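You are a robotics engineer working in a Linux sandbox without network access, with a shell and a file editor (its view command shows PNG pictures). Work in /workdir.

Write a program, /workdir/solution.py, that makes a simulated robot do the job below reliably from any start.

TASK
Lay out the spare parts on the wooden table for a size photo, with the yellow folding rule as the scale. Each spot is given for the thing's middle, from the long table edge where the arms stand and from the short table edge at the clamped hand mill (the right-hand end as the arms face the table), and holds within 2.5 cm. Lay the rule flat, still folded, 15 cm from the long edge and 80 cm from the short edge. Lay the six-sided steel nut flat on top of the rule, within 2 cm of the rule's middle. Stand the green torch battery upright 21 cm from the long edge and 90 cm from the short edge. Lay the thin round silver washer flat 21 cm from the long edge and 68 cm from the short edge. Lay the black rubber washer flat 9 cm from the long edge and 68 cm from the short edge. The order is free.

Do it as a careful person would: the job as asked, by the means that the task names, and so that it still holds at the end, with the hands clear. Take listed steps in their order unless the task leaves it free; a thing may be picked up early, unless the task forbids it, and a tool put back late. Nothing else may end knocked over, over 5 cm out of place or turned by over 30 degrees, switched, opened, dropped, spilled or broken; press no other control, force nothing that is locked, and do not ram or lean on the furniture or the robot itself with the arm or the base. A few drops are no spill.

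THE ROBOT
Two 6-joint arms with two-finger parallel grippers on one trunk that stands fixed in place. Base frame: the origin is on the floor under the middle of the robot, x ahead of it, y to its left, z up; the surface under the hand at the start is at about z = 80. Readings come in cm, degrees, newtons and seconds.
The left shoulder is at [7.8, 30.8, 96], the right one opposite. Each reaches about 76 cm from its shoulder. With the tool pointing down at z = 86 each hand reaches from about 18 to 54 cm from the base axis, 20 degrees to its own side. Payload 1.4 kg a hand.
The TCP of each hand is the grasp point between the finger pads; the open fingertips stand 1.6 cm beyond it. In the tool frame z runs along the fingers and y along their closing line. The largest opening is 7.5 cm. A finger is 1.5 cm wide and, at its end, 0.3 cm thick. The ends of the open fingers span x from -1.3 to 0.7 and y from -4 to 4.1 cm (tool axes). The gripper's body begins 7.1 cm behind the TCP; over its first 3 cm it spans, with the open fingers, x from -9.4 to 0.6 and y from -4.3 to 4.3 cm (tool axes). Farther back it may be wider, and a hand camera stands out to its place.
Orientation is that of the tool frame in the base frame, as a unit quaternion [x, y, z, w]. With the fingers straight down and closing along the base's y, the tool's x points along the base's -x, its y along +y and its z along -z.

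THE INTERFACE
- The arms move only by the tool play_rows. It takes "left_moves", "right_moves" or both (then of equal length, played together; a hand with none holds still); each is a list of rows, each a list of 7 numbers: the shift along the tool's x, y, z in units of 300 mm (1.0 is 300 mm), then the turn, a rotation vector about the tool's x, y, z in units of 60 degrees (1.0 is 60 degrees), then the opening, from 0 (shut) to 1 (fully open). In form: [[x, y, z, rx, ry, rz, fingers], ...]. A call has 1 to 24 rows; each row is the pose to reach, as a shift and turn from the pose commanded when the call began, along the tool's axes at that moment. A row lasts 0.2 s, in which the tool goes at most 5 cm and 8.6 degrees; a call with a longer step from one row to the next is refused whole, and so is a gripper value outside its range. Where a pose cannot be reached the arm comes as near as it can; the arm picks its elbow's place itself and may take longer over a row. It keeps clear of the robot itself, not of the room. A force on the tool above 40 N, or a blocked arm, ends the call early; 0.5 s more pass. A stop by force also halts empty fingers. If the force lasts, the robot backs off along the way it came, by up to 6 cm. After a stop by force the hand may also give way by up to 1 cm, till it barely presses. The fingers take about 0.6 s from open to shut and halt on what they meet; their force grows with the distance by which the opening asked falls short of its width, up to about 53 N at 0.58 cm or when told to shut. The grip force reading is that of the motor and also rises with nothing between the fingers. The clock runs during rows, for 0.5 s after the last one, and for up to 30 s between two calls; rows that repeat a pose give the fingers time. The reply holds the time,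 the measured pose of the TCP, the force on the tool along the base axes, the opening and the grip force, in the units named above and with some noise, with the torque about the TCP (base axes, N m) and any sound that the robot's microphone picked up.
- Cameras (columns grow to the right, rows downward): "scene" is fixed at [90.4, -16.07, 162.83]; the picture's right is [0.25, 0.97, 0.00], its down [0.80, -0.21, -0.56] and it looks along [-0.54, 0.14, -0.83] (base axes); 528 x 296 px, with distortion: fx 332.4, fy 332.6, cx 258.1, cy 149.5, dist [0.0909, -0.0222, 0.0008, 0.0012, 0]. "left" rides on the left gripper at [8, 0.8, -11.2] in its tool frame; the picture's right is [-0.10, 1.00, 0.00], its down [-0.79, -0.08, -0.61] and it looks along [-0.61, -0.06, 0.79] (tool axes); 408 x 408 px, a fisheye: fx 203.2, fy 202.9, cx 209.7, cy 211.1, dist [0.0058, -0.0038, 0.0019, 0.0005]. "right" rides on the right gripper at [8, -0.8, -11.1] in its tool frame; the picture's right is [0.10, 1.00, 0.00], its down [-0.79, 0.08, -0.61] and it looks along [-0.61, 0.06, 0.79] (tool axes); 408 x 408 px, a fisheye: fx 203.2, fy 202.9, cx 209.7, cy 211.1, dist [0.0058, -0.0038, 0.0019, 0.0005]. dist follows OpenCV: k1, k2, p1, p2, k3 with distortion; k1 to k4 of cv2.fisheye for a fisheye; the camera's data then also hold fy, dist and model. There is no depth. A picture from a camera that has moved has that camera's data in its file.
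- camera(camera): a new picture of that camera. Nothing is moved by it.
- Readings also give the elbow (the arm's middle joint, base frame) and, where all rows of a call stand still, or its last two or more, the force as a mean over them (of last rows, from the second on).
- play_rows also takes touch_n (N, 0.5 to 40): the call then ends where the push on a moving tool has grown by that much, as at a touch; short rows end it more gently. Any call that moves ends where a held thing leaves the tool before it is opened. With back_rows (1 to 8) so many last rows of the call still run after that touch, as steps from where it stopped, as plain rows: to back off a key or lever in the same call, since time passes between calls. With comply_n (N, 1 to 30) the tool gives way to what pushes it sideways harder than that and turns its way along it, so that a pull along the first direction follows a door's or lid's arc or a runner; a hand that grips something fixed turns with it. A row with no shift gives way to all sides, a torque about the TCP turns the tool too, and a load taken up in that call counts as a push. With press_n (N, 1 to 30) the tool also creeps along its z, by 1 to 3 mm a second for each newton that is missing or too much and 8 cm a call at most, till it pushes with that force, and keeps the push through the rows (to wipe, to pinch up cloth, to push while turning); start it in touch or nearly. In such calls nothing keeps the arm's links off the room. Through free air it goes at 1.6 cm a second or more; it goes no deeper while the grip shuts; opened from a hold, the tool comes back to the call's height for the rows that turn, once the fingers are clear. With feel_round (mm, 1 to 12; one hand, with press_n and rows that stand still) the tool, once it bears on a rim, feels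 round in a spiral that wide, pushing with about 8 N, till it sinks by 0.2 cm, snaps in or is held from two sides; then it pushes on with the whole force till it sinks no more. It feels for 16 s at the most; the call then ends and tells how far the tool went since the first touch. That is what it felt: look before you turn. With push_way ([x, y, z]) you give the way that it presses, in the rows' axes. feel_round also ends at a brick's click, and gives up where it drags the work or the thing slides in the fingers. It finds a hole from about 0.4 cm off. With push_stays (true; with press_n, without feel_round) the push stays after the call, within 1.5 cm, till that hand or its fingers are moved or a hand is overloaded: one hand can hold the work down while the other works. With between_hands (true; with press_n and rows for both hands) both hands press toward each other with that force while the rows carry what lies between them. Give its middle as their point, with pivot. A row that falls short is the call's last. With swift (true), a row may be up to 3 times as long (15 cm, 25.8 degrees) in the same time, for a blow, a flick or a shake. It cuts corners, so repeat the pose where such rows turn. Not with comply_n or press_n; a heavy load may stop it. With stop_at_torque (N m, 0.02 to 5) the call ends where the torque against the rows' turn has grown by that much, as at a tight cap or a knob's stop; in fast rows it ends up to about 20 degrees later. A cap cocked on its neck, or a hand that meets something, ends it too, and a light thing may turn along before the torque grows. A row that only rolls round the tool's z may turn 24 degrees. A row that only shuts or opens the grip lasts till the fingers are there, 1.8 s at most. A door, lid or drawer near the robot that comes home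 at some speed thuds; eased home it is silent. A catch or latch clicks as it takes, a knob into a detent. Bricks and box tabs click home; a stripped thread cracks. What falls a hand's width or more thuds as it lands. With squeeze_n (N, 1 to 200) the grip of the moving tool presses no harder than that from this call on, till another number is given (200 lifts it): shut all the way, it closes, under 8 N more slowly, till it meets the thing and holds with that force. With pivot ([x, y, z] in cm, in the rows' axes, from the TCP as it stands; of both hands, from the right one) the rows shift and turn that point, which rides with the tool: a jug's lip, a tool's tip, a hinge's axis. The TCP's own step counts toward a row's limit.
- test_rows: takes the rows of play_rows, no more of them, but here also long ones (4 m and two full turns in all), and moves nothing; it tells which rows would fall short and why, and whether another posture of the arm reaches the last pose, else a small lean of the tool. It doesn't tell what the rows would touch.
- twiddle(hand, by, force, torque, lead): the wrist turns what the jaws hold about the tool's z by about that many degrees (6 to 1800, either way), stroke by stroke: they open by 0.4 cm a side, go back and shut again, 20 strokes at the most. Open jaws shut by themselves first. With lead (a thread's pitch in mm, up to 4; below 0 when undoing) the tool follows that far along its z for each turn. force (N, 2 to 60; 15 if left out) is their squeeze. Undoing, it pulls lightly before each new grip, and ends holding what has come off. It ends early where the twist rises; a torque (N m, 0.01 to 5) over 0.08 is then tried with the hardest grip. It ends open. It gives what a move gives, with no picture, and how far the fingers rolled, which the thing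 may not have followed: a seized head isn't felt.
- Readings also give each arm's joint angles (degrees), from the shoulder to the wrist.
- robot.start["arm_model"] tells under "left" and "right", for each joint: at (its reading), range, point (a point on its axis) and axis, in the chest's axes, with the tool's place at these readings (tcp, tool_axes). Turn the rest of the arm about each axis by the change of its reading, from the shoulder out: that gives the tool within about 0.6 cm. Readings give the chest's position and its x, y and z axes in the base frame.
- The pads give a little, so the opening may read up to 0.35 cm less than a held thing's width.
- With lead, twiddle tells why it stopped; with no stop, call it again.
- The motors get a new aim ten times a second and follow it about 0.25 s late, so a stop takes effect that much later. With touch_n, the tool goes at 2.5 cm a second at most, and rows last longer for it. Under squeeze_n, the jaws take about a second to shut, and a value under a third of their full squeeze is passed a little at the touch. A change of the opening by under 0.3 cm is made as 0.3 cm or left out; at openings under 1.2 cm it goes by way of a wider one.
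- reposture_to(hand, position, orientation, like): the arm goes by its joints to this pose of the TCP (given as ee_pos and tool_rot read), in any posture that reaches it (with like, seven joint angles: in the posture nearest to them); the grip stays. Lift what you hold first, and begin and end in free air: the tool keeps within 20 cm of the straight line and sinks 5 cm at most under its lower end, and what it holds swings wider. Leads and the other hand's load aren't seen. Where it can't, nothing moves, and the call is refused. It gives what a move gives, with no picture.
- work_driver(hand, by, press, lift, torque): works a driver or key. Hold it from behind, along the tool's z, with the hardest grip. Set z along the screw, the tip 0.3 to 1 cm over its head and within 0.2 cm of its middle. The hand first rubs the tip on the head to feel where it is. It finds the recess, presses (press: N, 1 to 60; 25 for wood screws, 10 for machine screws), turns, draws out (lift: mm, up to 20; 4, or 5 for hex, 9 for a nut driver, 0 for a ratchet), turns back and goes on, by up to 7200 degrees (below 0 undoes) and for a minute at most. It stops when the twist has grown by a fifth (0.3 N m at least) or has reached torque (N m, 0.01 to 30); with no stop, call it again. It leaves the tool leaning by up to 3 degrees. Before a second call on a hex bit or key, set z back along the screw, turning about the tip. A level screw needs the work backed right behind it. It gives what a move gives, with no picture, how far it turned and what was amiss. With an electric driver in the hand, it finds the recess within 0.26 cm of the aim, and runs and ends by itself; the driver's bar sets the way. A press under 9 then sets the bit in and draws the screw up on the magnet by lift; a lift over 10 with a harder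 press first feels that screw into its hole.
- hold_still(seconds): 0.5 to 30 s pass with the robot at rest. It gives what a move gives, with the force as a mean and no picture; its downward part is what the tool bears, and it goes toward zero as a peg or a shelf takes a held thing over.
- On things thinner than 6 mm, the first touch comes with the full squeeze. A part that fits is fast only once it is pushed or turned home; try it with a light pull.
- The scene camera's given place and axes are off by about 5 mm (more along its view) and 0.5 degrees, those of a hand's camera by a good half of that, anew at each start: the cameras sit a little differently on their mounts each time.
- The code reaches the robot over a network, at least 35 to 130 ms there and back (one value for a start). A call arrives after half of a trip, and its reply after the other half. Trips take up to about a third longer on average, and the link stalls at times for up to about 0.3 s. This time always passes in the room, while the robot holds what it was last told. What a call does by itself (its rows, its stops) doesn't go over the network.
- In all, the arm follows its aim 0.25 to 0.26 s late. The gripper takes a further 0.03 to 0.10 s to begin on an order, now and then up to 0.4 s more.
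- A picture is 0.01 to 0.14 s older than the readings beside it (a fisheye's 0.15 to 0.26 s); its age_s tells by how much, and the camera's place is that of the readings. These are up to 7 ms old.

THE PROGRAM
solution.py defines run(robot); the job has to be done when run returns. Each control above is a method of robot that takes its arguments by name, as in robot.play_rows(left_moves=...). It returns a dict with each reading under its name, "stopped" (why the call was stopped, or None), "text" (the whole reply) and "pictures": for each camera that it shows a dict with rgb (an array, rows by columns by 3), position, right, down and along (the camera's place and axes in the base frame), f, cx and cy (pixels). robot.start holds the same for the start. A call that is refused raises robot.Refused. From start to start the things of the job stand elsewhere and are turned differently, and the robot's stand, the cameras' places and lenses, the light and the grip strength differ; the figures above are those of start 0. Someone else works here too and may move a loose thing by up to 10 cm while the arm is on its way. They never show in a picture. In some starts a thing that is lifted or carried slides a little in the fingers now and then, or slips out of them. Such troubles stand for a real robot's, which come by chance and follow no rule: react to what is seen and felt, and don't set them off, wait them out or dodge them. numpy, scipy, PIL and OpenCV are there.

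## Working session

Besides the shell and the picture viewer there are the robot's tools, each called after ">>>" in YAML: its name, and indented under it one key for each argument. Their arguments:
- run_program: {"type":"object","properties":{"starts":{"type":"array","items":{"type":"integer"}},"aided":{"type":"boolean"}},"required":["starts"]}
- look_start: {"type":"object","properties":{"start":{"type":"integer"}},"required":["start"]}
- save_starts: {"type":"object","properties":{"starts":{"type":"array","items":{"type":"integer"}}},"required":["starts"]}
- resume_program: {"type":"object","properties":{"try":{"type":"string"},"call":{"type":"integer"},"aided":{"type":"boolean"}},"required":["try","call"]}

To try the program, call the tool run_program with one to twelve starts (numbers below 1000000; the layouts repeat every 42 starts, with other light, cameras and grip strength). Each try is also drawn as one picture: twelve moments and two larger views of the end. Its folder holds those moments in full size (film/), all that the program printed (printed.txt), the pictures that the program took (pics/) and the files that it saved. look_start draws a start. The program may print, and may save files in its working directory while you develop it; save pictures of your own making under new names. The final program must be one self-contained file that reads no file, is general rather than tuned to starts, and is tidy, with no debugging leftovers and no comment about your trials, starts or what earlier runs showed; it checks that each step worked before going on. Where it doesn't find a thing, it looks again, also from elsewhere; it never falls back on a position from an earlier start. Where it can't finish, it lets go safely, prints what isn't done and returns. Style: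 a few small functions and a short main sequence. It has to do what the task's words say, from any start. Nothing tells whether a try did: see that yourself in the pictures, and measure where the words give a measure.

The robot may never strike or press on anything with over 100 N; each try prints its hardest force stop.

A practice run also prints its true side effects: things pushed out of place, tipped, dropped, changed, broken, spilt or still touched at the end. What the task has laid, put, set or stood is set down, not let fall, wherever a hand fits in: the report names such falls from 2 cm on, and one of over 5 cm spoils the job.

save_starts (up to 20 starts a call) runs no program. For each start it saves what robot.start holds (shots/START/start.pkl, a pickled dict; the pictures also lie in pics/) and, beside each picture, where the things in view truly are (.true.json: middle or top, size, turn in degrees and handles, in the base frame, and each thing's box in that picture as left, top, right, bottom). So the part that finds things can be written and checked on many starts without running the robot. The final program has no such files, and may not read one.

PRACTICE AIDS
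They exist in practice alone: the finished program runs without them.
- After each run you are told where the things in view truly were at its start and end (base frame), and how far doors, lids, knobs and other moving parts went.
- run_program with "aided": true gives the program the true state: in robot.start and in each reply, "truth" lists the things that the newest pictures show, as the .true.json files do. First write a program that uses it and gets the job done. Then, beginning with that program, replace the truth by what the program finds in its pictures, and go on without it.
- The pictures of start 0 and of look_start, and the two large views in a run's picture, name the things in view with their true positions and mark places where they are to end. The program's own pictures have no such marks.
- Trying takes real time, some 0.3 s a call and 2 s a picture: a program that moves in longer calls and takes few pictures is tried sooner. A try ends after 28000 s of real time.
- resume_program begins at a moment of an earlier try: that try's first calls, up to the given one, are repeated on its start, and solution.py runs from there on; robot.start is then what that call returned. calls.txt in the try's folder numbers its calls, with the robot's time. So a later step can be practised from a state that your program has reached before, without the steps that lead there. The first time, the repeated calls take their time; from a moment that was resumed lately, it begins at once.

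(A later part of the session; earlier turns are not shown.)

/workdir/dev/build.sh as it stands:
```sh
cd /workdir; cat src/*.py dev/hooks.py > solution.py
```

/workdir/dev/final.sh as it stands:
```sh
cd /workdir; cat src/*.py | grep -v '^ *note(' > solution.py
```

```bash
cd /workdir; cat src/60_plan.py src/70_act.py
```

```text
# ---------------------------------------------------------------- planning a move

ROOM = 0.9      # room wanted between the hand or its load and any other thing
CRAMPED = [-2, ROOM - .01, ROOM, 1.8], [90, 13, 3, 0]    # room, and what so little of it costs


@dataclass
class Hold:
    """A pose of the hand round a thing, the room that it leaves, and what is nearest."""
    kind: Kind
    place: Place
    lean: float
    room: float = 0.0
    nearest: Kind = None
    cost: float = 0.0

    def __post_init__(self):
        """The thing is between the fingertips; if they lean, a flat one is at their corners."""
        kind, corner = self.kind, TIP_CORNER * [1, 0, 1]
        self.axes = tool_axes(self.place.yaw, self.lean)
        slope = max(np.sin(np.radians(self.lean)), .01)
        inset = np.clip(.25 * (kind.height - kind.tips) / slope - .2, 0, .55)
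        pinch = [-.4, 0, 0] if kind is BATTERY else corner - [inset, 0, 0]
        self.pos = np.r_[self.place.xy - (self.axes @ pinch)[:2],
                         self.place.z + kind.tips - (self.axes @ corner)[2]]

    def to(self, place):
        return replace(self, place=place)

    def at(self, xy, turn=0.0):
        return self.to(Place(xy, self.place.yaw + turn, self.place.z))

    def under(self, arm):
        """This hold, shifted and turned to where the hand now is."""
        pos, axes = arm.pose()
        hold = self.at(self.place.xy, rot_vector(axes @ self.axes.T)[2])
        return hold.at(hold.place.xy + (pos - hold.pos)[:2])

    def opening(self):
        """Wider than the thing by as much as there is room for."""
        return self.kind.width + self.kind.play + np.clip(2 * (self.room - 1), -.3, 1.2)


def hand_points(opening):
    """Points on the fingers' edges and round the camera, in the tool frame."""
    rails = [np.linspace(FINGER[a], FINGER[b], 9) for a, b in ((0, 5), (1, 4), (2, 6), (2, 7))]
    finger = np.concatenate(rails) + [0, opening / 2, 0]
    camera = [9, 0, -12.3] + 2.8 * np.r_[np.eye(3), -np.eye(3)]
    return np.r_[finger, finger * [1, -1, 1], camera]


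def body_points(kind, place):
    """Points round a thing's underside."""
    outline = footprint(kind, kind.width)[0]
    if kind.length:
        outline = np.r_[outline, outline[::-1] * [.55, 1]]
    return np.c_[outline, np.zeros(len(outline))] @ rot([0, 0, place.yaw]).T + np.r_[place.xy, place.z]


def gaps(points, kind, place):
    """How far the points are beside a thing, and how far above it."""
    return off_axis(kind, place, points) - kind.width * .55, points[:, 2] - place.z - kind.height


def room_round(points, others, waiting=()):
    """The least room between points and other things, and the thing that leaves it.
    Things that are still waiting to be taken need a finger's room more."""
    rooms = [(np.maximum(*gaps(points, kind, place)).min() - 1.2 * (kind in waiting), kind)
             for kind, place in others.items()]
    return min(rooms + [(9.0, None)], key=lambda item: item[0])


def best_hold(table, arm, kind, place, lean, setting):
    """The best reachable pose for taking a thing from a place, or for setting it there."""
    bearing = arm.bearing(place.xy)
    if kind.period and not setting:
        yaws = bearing + wrap(place.yaw + np.arange(0, 180, kind.period) - bearing, 180)
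    elif kind is RULE:
        yaws = np.arange(-30, 23, 7.5)
    else:
        yaws = bearing + np.arange(-90, 91, 15)
    holds, hand = [], hand_points(kind.width + kind.play)
    higher = {k: p for k, p in table.others(kind).items() if p.z + k.height > place.z + .01}
    waiting = [other for other in higher if not table.done(other)]
    for yaw in yaws:
        hold = Hold(kind, Place(place.xy, yaw, place.z), lean)
        rooms = [room_round(hold.pos + hand @ hold.axes.T, higher)]
        if setting:
            rooms.append(room_round(body_points(kind, hold.place), higher, waiting))
        hold.room, hold.nearest = min(rooms, key=lambda item: item[0])
        hold.cost = abs(yaw - bearing) / 60 + np.interp(hold.room, *CRAMPED)
        inner_finger = place.xy[0] - (kind.width + kind.play + 1) / 2 * abs(heading(yaw)[1])
        hold.cost += 2 * max(0, table.corner[0] + .7 - inner_finger)     # it may catch on the edge
        if setting and (kind is RULE or place.z > TOP):
            hold.cost += abs(wrap(yaw - place.yaw, 180)) / 30
        holds.append(hold)
    holds.sort(key=lambda hold: hold.cost)
    return next((hold for hold in holds if arm.reaches(hold.pos + 3 * UP, hold.axes)), None)


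def plan_move(table, kind, goal):
    """(arm, hold for taking, hold for setting) with the most room and least lean, or None."""
    start, best, least = table.places[kind], None, np.inf
    for arm in table.arms.values():
        span = max(np.linalg.norm(place.xy - arm.base) for place in (start, goal))
        for lean in range(10 if kind is BATTERY else 0, 44, 4):
            if lean / 6 > least or span > 49 + .45 * lean:
                continue
            take = best_hold(table, arm, kind, start, lean, False)
            put = take and best_hold(table, arm, kind, goal, lean, True)
            if put and take.cost + put.cost + lean / 6 < least:
                best, least = (arm, take, put), take.cost + put.cost + lean / 6
    return best


def plan_aside(table, kind):
    """A move to a place near by that is clear of the other things and of all their spots."""
    spots = {k: Place(table.corner + k.spot) for k in KINDS if k is not kind and k is not NUT}
    grid = [table.corner + (x, y) for x in range(5, 25, 2) for y in range(50, 118, 2)]
    here, tries = table.places[kind].xy, 0
    for xy in sorted(grid, key=lambda xy: np.linalg.norm(xy - here)):
        points = body_points(kind, Place(xy))
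        if (np.linalg.norm(xy - here) > 4 and room_round(points, table.others(kind))[0] > 5.5
                and room_round(points, spots)[0] > 4):
            plan, tries = plan_move(table, kind, Place(xy)), tries + 1
            if (plan and plan[2].room > ROOM) or tries > 12:
                return plan
    return None


def next_move(table):
    """The first open job that has room, or else the clearing away of what is in its way."""
    def tightest(plan):
        return min(plan[1:], key=lambda hold: hold.room)

    jobs = [kind for kind in KINDS if kind in table.places and not table.done(kind)
            and (kind is not NUT or table.done(RULE))]
    plans = []
    for kind in jobs:
        plan = plan_move(table, kind, table.goal(kind)) or plan_aside(table, kind)
        if plan and tightest(plan).room >= ROOM:
            return plan
        plans += [plan] if plan else []
    plans += [plan_aside(table, kind) for kind in {tightest(plan).nearest for plan in plans}]
    best = max(filter(None, plans), key=lambda plan: tightest(plan).room, default=None)
    if jobs and (best is None or tightest(best).room < -.1):
        raise Trouble(f"no hand can get at the {jobs[0].name}")
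    return best


def plan_route(table, arm, take, put):
    """The lowest way for a load: the holds that it passes, each with its height over the table."""
    kind, others = take.kind, table.others(take.kind)
    cloud = np.r_[take.pos + hand_points(kind.width) @ take.axes.T, body_points(kind, take.place)]
    cloud -= np.r_[take.place.xy, take.place.z]

    def points_at(place):
        return cloud @ rot([0, 0, place.yaw - take.place.yaw]).T + np.r_[place.xy, place.z]

    def between(a, b, count):
        keys = np.linspace([*a.xy, a.yaw], [*b.xy, b.yaw], count)
        return [Place(key[:2], key[2]) for key in keys]

    def height_for(a, b):
        points = np.concatenate([points_at(place) for place in between(a, b, 20)])
        at_ends, height = np.r_[points_at(take.place), points_at(put.place)], 0.0
        for other in others.items():
            beside, above = gaps(at_ends, *other)
            margin = np.clip(beside[above < -.05].min(initial=9) - .1, .1, 1.3)
            beside, above = gaps(points, *other)
            height = max(height, -above[beside < margin].min(initial=0))
        return max(height + 1.5, 2.4 * (kind is RULE))    # a rule that slides mustn't be dragged

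    middle = (take.place.xy + put.place.xy) / 2
    route, least = [take.place, put.place], height_for(take.place, put.place)
    for radius, way, end in product((4, 8, 12), range(0, 360, 45), (take, put)):
        if least < 3.4:
            break
        via = Place(middle + radius * heading(way), end.place.yaw)
        height, hold = max(height_for(take.place, via), height_for(via, put.place)), take.to(via)
        if (height < least - .7 and 3 < via.xy[0] - table.corner[0] < 26
                and arm.reaches(hold.pos + height * UP, hold.axes)):
            route, least = [take.place, via, put.place], height
    stops = [Place(take.place.xy, take.place.yaw)]
    for a, b in zip(route, route[1:]):
        stops += between(a, b, int(np.linalg.norm(b.xy - a.xy) / 8) + 2)[1:]
    needs = [height_for(a, b) for a, b in zip(stops, stops[1:])]
    return [(take.to(stop), max(needs[max(i - 1, 0):i + 1])) for i, stop in enumerate(stops)]

# ---------------------------------------------------------------- moving a thing

def lower(arm, hold, last):
    """Comes down gently till it is so far above a pose, or presses on; True if it got there."""
    clear = max(last, 0)
    steps = [(clear + 1.2, 5), (clear + .45, 1.5), (last, 1.5)]
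    if last >= 0:       # in free air a second go makes up for friction; in touch it would skid
        steps.append((last, 1.5))
    for above, speed in steps:
        stopped = arm.move(hold.pos + above * UP, hold.axes, speed=speed)
        short = arm.pose()[0][2] - hold.pos[2]
        note("  lower", above, arm.pose()[0] - hold.pos, stopped or "")
        if stopped or short > max(above, 0) + 1 or short < last + .17:
            break
    return short < clear + .4


def approach(table, arm, take):
    """Brings the open hand to just above the thing; returns the exact hold, or None if it is gone."""
    kind = take.kind
    over = (kind.height - kind.tips + 1) * UP
    opening = take.opening() + 2 * table.places[kind].spread
    table.use(arm.side).travel(take.pos + over + 3 * UP, take.axes, opening)
    for last in (False, True):
        if last:
            arm.move(take.pos + over, take.axes, speed=4)
        if not table.confirm(kind, Sight(arm.look())):
            table.search(kind)
            return None
        place = table.places[kind]
        turn = wrap(place.yaw - take.place.yaw, kind.period) if kind.period else 0
        if np.linalg.norm(place.xy - take.place.xy) > 1.5 + place.spread or abs(turn) > 20:
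            return None
        take = take.at(place.xy, turn)
    return take


def holding(arm, kind):
    return arm.fingers == 0 and kind.width - .55 < arm.opening < kind.width * 1.16 + .1


def pinch(arm, hold):
    """Comes down and grips. Returns how far the hand is off the hold, in its own axes."""
    kind, aim = hold.kind, hold
    if kind is NUT and hold.place.z == TOP and lower(arm, hold, -.8 - kind.tips):
        # Counted from a touch on the table, the tips end high enough to miss the rule later on.
        aim = hold.to(replace(hold.place, z=TOP + kind.tips + arm.pose()[0][2] - hold.pos[2]))
    if lower(arm, aim, -.8 if not kind.tips else .2 if hold.place.z > TOP else 0):
        if kind.tips:
            arm.ease()
        arm.grip(0, squeeze_n=max(kind.squeeze, 15))    # enough to slide the tips over the wood
        arm.grip(0, squeeze_n=kind.squeeze)
    offset = np.maximum(arm.pose()[0] - hold.pos, [-np.inf, -np.inf, -kind.tips])
    note("  gripped", arm.opening, arm.pose()[0] - hold.pos)
    return hold.axes.T @ offset * [1, 0, 1]


def let_go(arm, hold, opening):
    arm.ease()
    arm.grip(opening)
    note("  let go", arm.pose()[0] - hold.pos)
    arm.rise(hold.pos[2] + hold.kind.height - hold.kind.tips + 3)


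def carry(table, arm, take, put):
    """Lifts the thing and takes it low over the table to above a hold; False if it didn't arrive."""
    (first, height), *route = plan_route(table, arm, take, put)
    stopped = arm.rise(first.pos[2] + height)
    note("  lifted", height, len(route), arm.opening, stopped or "")
    for hold, height in route:
        if stopped or not holding(arm, take.kind):
            return False
        aim = arm.within_reach(hold.pos + height * UP, hold.axes)
        stopped = arm.move(aim, hold.axes, speed=10)
        note("  carried", round(height, 1), arm.opening, arm.pose()[0] - aim, stopped or "")
    return not stopped and holding(arm, take.kind)


def transfer(table, arm, take, put):
    """One attempt to move a thing. Ends with an empty hand and the thing located."""
    kind = take.kind
    note("TRANSFER", len(table.arms["left"].robot.log), kind.name, arm.side, "take", take.place.xy, round(take.place.yaw), "lean", take.lean, round(take.room, 1), "put", put.place.xy, round(put.place.yaw), round(put.room, 1))
    take = approach(table, arm, take)
    if take is None:
        return
    offset = pinch(arm, take)
    arrived = holding(arm, kind) and carry(table, arm, take, put)
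    if arrived and put.place.z > TOP:
        arrived = table.confirm(RULE, Sight(arm.look()))
        put = put.at(table.places[RULE].xy)
    if not arrived and holding(arm, kind):
        put = take
        carry(table, arm, take.under(arm), put)
    if holding(arm, kind):
        table.places[kind] = put.place
        put.pos += put.axes @ offset
        lower(arm, put, .2 if put.place.z > TOP else 0)
    else:
        table.places[kind].xy = arm.pose()[0][:2]
    let_go(arm, put, kind.width + kind.play if holding(arm, kind) else take.opening())
    sight = Sight(arm.look())
    for other in (RULE, NUT) if kind is NUT and put.place.z > TOP else (kind,):
        table.locate(other, sight)


def square_up(table):
    """If the rule lies at its spot with its legs fanned out, pinches them together."""
    for _ in range(3):
        rule = table.places.get(RULE)
        if not (table.done(RULE) and rule.spread):
            return
        note("SQUARE", len(table.arms["left"].robot.log), rule)
        arm = table.use(table.nearest_arm(rule.xy).side)
        yaw = wrap(rule.yaw, 180)
        xy = rule.xy - 4.5 * heading(yaw) * table.nut_is_up()
        holds = (Hold(RULE, Place(xy, yaw), lean) for lean in range(0, 44, 4))
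        hold = next((hold for hold in holds if arm.reaches(hold.pos + 3 * UP, hold.axes)), None)
        if hold is None:
            return
        arm.travel(hold.pos + 4 * UP, hold.axes, 7.5)
        pinch(arm, hold)
        let_go(arm, hold, RULE.width + RULE.play)
        table.locate(RULE, Sight(arm.look()))


def inspect(table):
    """Measures all the things once more, with the hand well above them."""
    unseen = [kind for kind in KINDS if kind in table.places]
    while unseen:
        kind = unseen.pop(0)
        sight = table.look_at(table.places[kind].xy, 5)
        table.locate(kind, sight)
        unseen = [other for other in unseen if sight.sharpness(table.places[other].xy) < .03
                  or not table.confirm(other, sight)]


def lay_out(table):
    """Moves things till an inspection finds them all in place."""
    if table.corner is None:
        table.survey()
    for kind in KINDS:
        if kind not in table.places:
            table.search(kind)
    for _ in range(25):
        square_up(table)
        move = None if table.nut_is_up() else next_move(table)
        if move is None:
            inspect(table)
            square_up(table)
            move = next_move(table)
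        if move is None:
            break
        transfer(table, *move)
    if len(table.places) < len(KINDS):
        raise Trouble("a thing is nowhere in sight")


def attempt(robot, step, *arguments):
    """Runs a step up to three times, till it goes through."""
    for _ in range(3):
        try:
            return step(*arguments)
        except (Trouble, robot.Refused) as trouble:
            print("Trouble:", trouble)


def run(robot):
    table = Table(robot)
    attempt(robot, lay_out, table)
    for arm in table.arms.values():
        attempt(robot, arm.park)
    faults = [f"the {kind.name} isn't in place" for kind in KINDS if not table.done(kind)]
    if RULE in table.places and table.places[RULE].spread:
        faults.append("the rule isn't fully folded")
    print("Not done: " + "; ".join(faults) if faults else "All five things are in place.")
```

```bash
cd /workdir; cp solution.py dev/solution_dev_034.py; cp -r src dev/src_034; sh dev/final.sh; python3 -m py_compile solution.py && echo compiled; grep -n "note\|pickle\|open(\|debug\|__import__" solution.py; python3 -m pyflakes solution.py 2>&1 | head; wc solution.py; awk 'length>110' solution.py | head; cat dev/hooks.py
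```

```text
compiled
python3.13: No module named pyflakes
 1280  7934 62654 solution.py

import pickle as _pk, traceback as _tb
class Rec:
    def __init__(s,robot):
        s._r=robot; s.start=robot.start; s.Refused=robot.Refused; s.log=[('start',{},dict(robot.start))]
    def __getattr__(s,n):
        f=getattr(s._r,n)
        def g(**kw):
            r=f(**kw); s.log.append((n,kw,dict(r))); return r
        return g
_NOTES=open('notes.txt','w')
def note(*a,keep=None):
    if keep: keep[0].debug=keep[1]; return
    print(*a,file=_NOTES,flush=True)
np.set_printoptions(suppress=True,precision=2,linewidth=200)
_run=run
def run(robot):
    rec=Rec(robot)
    try: _run(rec)
    finally: _pk.dump(rec.log,open('log.pkl','wb'))
```

```bash
cd /workdir; ls runs | tail -12; cat runs/034_start105/notes.txt | cut -c1-200 | grep -v "lower\|carried" | head -90
```

```text
033_start87
033_start89
033_start97
033_start99
034_start102
034_start105
034_start106
034_start107
034_start108
034_start109
034_start110
034_start95
  grain 1.6 732 189
  grain 3.2 634 151
  grain 1.6 739 204
  grain 0.8 673 168
  pick folding rule [(91.2, 9, 45.0, 13.0), (2.2, 1, 66.0, 34.0), (0.6, 1, 69.0, 33.0)]
  pick battery [(40.2, 5, 55.0, 23.0)]
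  pick silver washer [(95.3, 6, 34.0, -32.0), (0.4, 1, 64.0, -42.0), (0.3, 1, 62.0, 24.0)]
  pick rubber washer [(13.0, 10, 36.0, -12.0), (-1.7, 1, 64.0, -42.0), (-2.3, 1, 61.0, 40.0)]
  pick steel nut [(34.7, 9, 50.0, -17.0), (-0.6, 1, 64.0, -42.0), (-0.7, 3, 64.0, 7.0)]
survey [ 30.51 -83.1 ] ('folding rule', array([45.18, 13.08])) ('battery', array([54.99, 22.78])) ('silver washer', array([ 33.69, -32.01])) ('rubber washer', array([ 35.99, -11.53])) ('steel nut', ar
TRANSFER 41 rubber washer right take [ 35.99 -11.53] 32 lean 0 7.4 put [ 39.51 -15.1 ] 24 4.5
confirm 45 rubber washer [(array([ 35.96, -11.5 ]), 0, 1.96, 0.0)] [ 2.17  3.3   2.81  3.9   2.   -3.95 -4.9  -0.96]
confirm 48 rubber washer [(array([ 35.89, -11.5 ]), 0, 2.0, 0.0)] [ 1.91  3.52  1.63  4.87  3.47 -3.59 -7.64 -1.28]
  gripped 1.7 [-0.15 -0.09  0.01]
  lifted 1.5 1 1.7 
  let go [ 0.   -0.22  0.1 ]
confirm 63 rubber washer [(array([ 39.44, -15.03]), 0, 1.85, 0.0)] [ 2.41  3.56  3.72  4.13  3.37 -4.22 -4.78 -0.85]
TRANSFER 64 folding rule left take [45.18 13.08] -30 lean 12 7.3 put [45.51 -3.1 ] 0 7.6
confirm 69 folding rule [(array([45.11, 13.03]), 150, 2.93, 0.0)] 
confirm 72 folding rule [(array([45.12, 12.99]), 150, 3.0, 0.0)] 
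  gripped 1.55 [-0.21  0.04  0.22]
  lifted 2.4 3 1.55 
  let go [-0.02  0.56  0.28]
confirm 91 folding rule [(array([45.59, -3.07]), 179, 2.8, 0.0)] 
TRANSFER 92 battery left take [54.99 22.78] -8 lean 14 9.0 put [51.51  6.9 ] -27 4.6
confirm 95 battery [(array([54.72, 23.01]), 0, 0.97, 0.0)] 
confirm 98 battery [(array([54.84, 22.96]), 0, 1.71, 0.0)] 
  gripped 3.13 [-0.29  0.13 -0.  ]
  lifted 1.5 3 3.13 
  let go [-0.16  0.15  0.09]
confirm 115 battery [(array([51.25,  7.04]), 0, 1.1, 0.0)] 
TRANSFER 116 steel nut right take [ 50.22 -17.36] 10 lean 0 7.4 put [45.59 -3.07] -11 5.8
confirm 120 steel nut [(array([ 50.29, -17.39]), -15, 1.07, 0.0)] [ 1.63  2.77  3.74  2.65  0.98 -3.36 -3.89  0.07]
confirm 123 steel nut [(array([ 50.26, -17.26]), -25, 1.06, 0.0)] [ 1.35  2.76  2.57  3.09  2.56 -2.74 -6.14  0.06]
  gripped 1.66 [-0.38  0.02  0.13]
  lifted 1.5 2 1.66 
confirm 136 folding rule [(array([45.56, -2.88]), 180, 2.89, 0.0), (array([45.58, -2.9 ]), 180, 2.82, 0.0)] 
  let go [-0.06 -0.12  0.43]
confirm 144 folding rule [(array([45.64, -2.87]), 179, 2.32, 0.0), (array([45.65, -2.89]), 179, 2.37, 0.0)] 
confirm 144 steel nut [(array([45.59, -2.95]), 10, 1.72, 0.0)] [ 2.83  3.53  5.52  1.38  1.12 -4.1   2.92 -0.13]
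confirm 148 rubber washer [(array([ 39.61, -15.1 ]), 0, 1.51, 0.0)] [ 2.09  3.19  3.42  3.38  1.88 -3.92 -4.19 -0.51]
confirm 148 silver washer [] [ 2.09  3.19  3.42  3.38  1.88 -3.92 -4.19 -0.51]
confirm 151 silver washer [(array([ 33.73, -32.11]), 0, 2.0, 0.0)] [1.77 3.21 3.32 2.54 2.83 3.28 3.37 0.31]
confirm 154 folding rule [(array([45.96, -2.77]), 179, 2.12, 0.0), (array([45.94, -2.76]), -181, 2.13, 0.0)] 
confirm 154 steel nut [(array([45.69, -2.95]), 20, 0.69, 0.0)] [ 1.21  3.98  2.51  1.48  0.09 -2.35  5.12  0.78]
confirm 158 battery [(array([51.46,  7.  ]), 0, 0.98, 0.0)] 
TRANSFER 159 silver washer right take [ 33.73 -32.11] -4 lean 0 9.0 put [ 51.51 -15.1 ] 3 6.6
confirm 163 silver washer [(array([ 33.56, -32.14]), 0, 2.0, 0.0)] [1.75 3.2  3.32 2.32 2.61 3.33 1.63 0.55]
confirm 166 silver washer [(array([ 33.59, -32.17]), 0, 2.0, 0.0)] [ 1.78  2.79  3.93  3.81  3.08  2.57 -6.42  0.38]
  gripped 2.31 [-0.29 -0.02 -0.01]
  lifted 1.5 4 2.31 
  let go [0.38 0.01 0.39]
confirm 185 silver washer [(array([ 52.08, -15.07]), 0, 1.73, 0.0)] [1.77 3.56 3.47 1.6  1.13 2.85 1.01 0.25]
confirm 189 rubber washer [(array([ 39.54, -14.93]), 0, 1.49, 0.0)] [ 2.1   3.16  3.37  3.5   1.91 -3.98 -4.31 -0.49]
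confirm 192 silver washer [(array([ 52.12, -15.2 ]), 0, 1.52, 0.0)] [ 2.06  4.03  3.25  2.19  0.92  3.99  5.15 -0.09]
confirm 192 folding rule [(array([46.11, -2.91]), -180, 2.62, 0.0)] 
confirm 192 steel nut [(array([45.82, -3.08]), 18, 2.0, 0.0)] [ 3.08  3.16  6.81  2.81  3.3  -3.56  1.61  0.19]
confirm 196 battery [] 
SEARCH battery [51.46  7.  ]
  pick battery [(38.4, 2, 56.0, 12.0)]
  found Place(xy=array([56.09, 11.88]), yaw=0.0, z=80.0, score=np.float64(1.0595637381395855), spread=0.0) 2
TRANSFER 203 battery left take [56.09 11.88] -20 lean 18 8.5 put [51.51  6.9 ] -27 4.9
confirm 205 battery [(array([56.06, 11.69]), 0, 1.28, 0.0)] 
confirm 208 battery [(array([55.97, 11.48]), 0, 1.57, 0.0)] 
  gripped 3.19 [-0.15  0.21  0.05]
  lifted 1.5 1 3.19 
  let go [-0.3   0.24  0.07]
confirm 222 battery [(array([51.05,  7.29]), 0, 1.36, 0.0)] 
confirm 226 rubber washer [(array([ 39.57, -15.  ]), 0, 1.45, 0.0)] [ 1.85  3.08  2.67  3.38  1.98 -3.84 -4.22 -0.45]
confirm 229 silver washer [(array([ 52.09, -15.23]), 0, 1.49, 0.0)] [ 1.96  4.01  3.14  2.03  0.89  3.87  5.13 -0.03]
confirm 229 folding rule [(array([46.05, -3.02]), -180, 2.65, 0.0)] 
confirm 229 steel nut [(array([45.76, -3.15]), 25, 2.0, 0.0)] [ 3.07  3.18  6.5   2.89  3.24 -3.55  1.75  0.22]
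confirm 233 battery [(array([51.04,  7.23]), 0, 0.76, 0.0)] 
```

```bash
cd /workdir; sh dev/build.sh; tail -3 solution.py; cat dev/events.py | head -60
```

```text
    rec=Rec(robot)
    try: _run(rec)
    finally: _pk.dump(rec.log,open('log.pkl','wb'))
"""per run: true final errors, slides / losses in the hand, things that moved by themselves"""
import sys,glob,pickle,numpy as np
from scipy.spatial.transform import Rotation as R
np.set_printoptions(suppress=True,precision=1,linewidth=200)
N={'folding rule':(15,80),'torch battery':(21,90),'steel washer':(21,68),'tap washer':(9,68),'large nut':None}
for d in sorted(sum([glob.glob(f'/workdir/runs/{a}*') for a in sys.argv[1:]],[]),key=lambda d:(d.split('_')[0],int(d.split('start')[-1]))):
    log=pickle.load(open(d+'/log.pkl','rb')); ev=[]; last={}; held=None; allt={}
    for i,(n,kw,r) in enumerate(log):
        T={t['name']:t for t in r.get('truth',[])}; allt.update(T)
        if n=='play_rows':
            s='left' if 'left_moves' in kw else 'right'; f=kw[s+'_moves'][-1][6]
            p=np.array(r[s+'_ee_pos']); Q=R.from_quat(r[s+'_tool_rot']).as_matrix()
            if r.get('stopped'): ev.append(f"{i}:STOP {r['stopped'].split(':')[1][:28]}")
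            if f==0:
                near=min((k for k in N if k in T),key=lambda k:np.linalg.norm(np.array(T[k]['centre'])[:2]-p[:2]),default=None)
                if held is None and 'squeeze_n' in kw and near:
                    held=(near,Q.T@(np.array(T[near]['centre'])-p))
                    if r[s+'_opening']<1: ev.append(f'{i}:MISS {near}')
                elif held and held[0] in T:
                    now=Q.T@(np.array(T[held[0]]['centre'])-p); dd=now-held[1]
                    if np.linalg.norm(dd)>.75: ev.append(f"{i}:slide {held[0]} {dd} tilt {T[held[0]]['tilt']} open {r[s+'_opening']}"); held=(held[0],now)
            elif held: last.pop(held[0],None); held=None; T={}
        for k in N:
            if k in T:
                c=np.array(T[k]['centre'])
                if k in last and not(held and held[0]==k) and np.linalg.norm(c-last[k])>.9: ev.append(f"{i}:moved {k} {c-last[k]} tilt {T[k]['tilt']}")
                last[k]=c
    tb=allt['work table']['centre']; corner=np.array([tb[0]-42.5,tb[1]-80])
    err={k:np.linalg.norm(np.array(allt[k]['centre'][:2])-(corner+g if g else np.array(allt['folding rule']['centre'][:2]))) for k,g in N.items()}
    fan=max(abs(t['now']) for k,t in allt.items() if 'rule leg' in k)
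    ok=max(err.values())<2 and fan<3 and allt['large nut']['centre'][2]>81.9 and all(allt[k]['tilt']<4 for k in N)
    print(d.split('/')[-1],len(log),'OK ' if ok else 'BAD',np.array(list(err.values())),'fan',fan,'|',' | '.join(ev))
```

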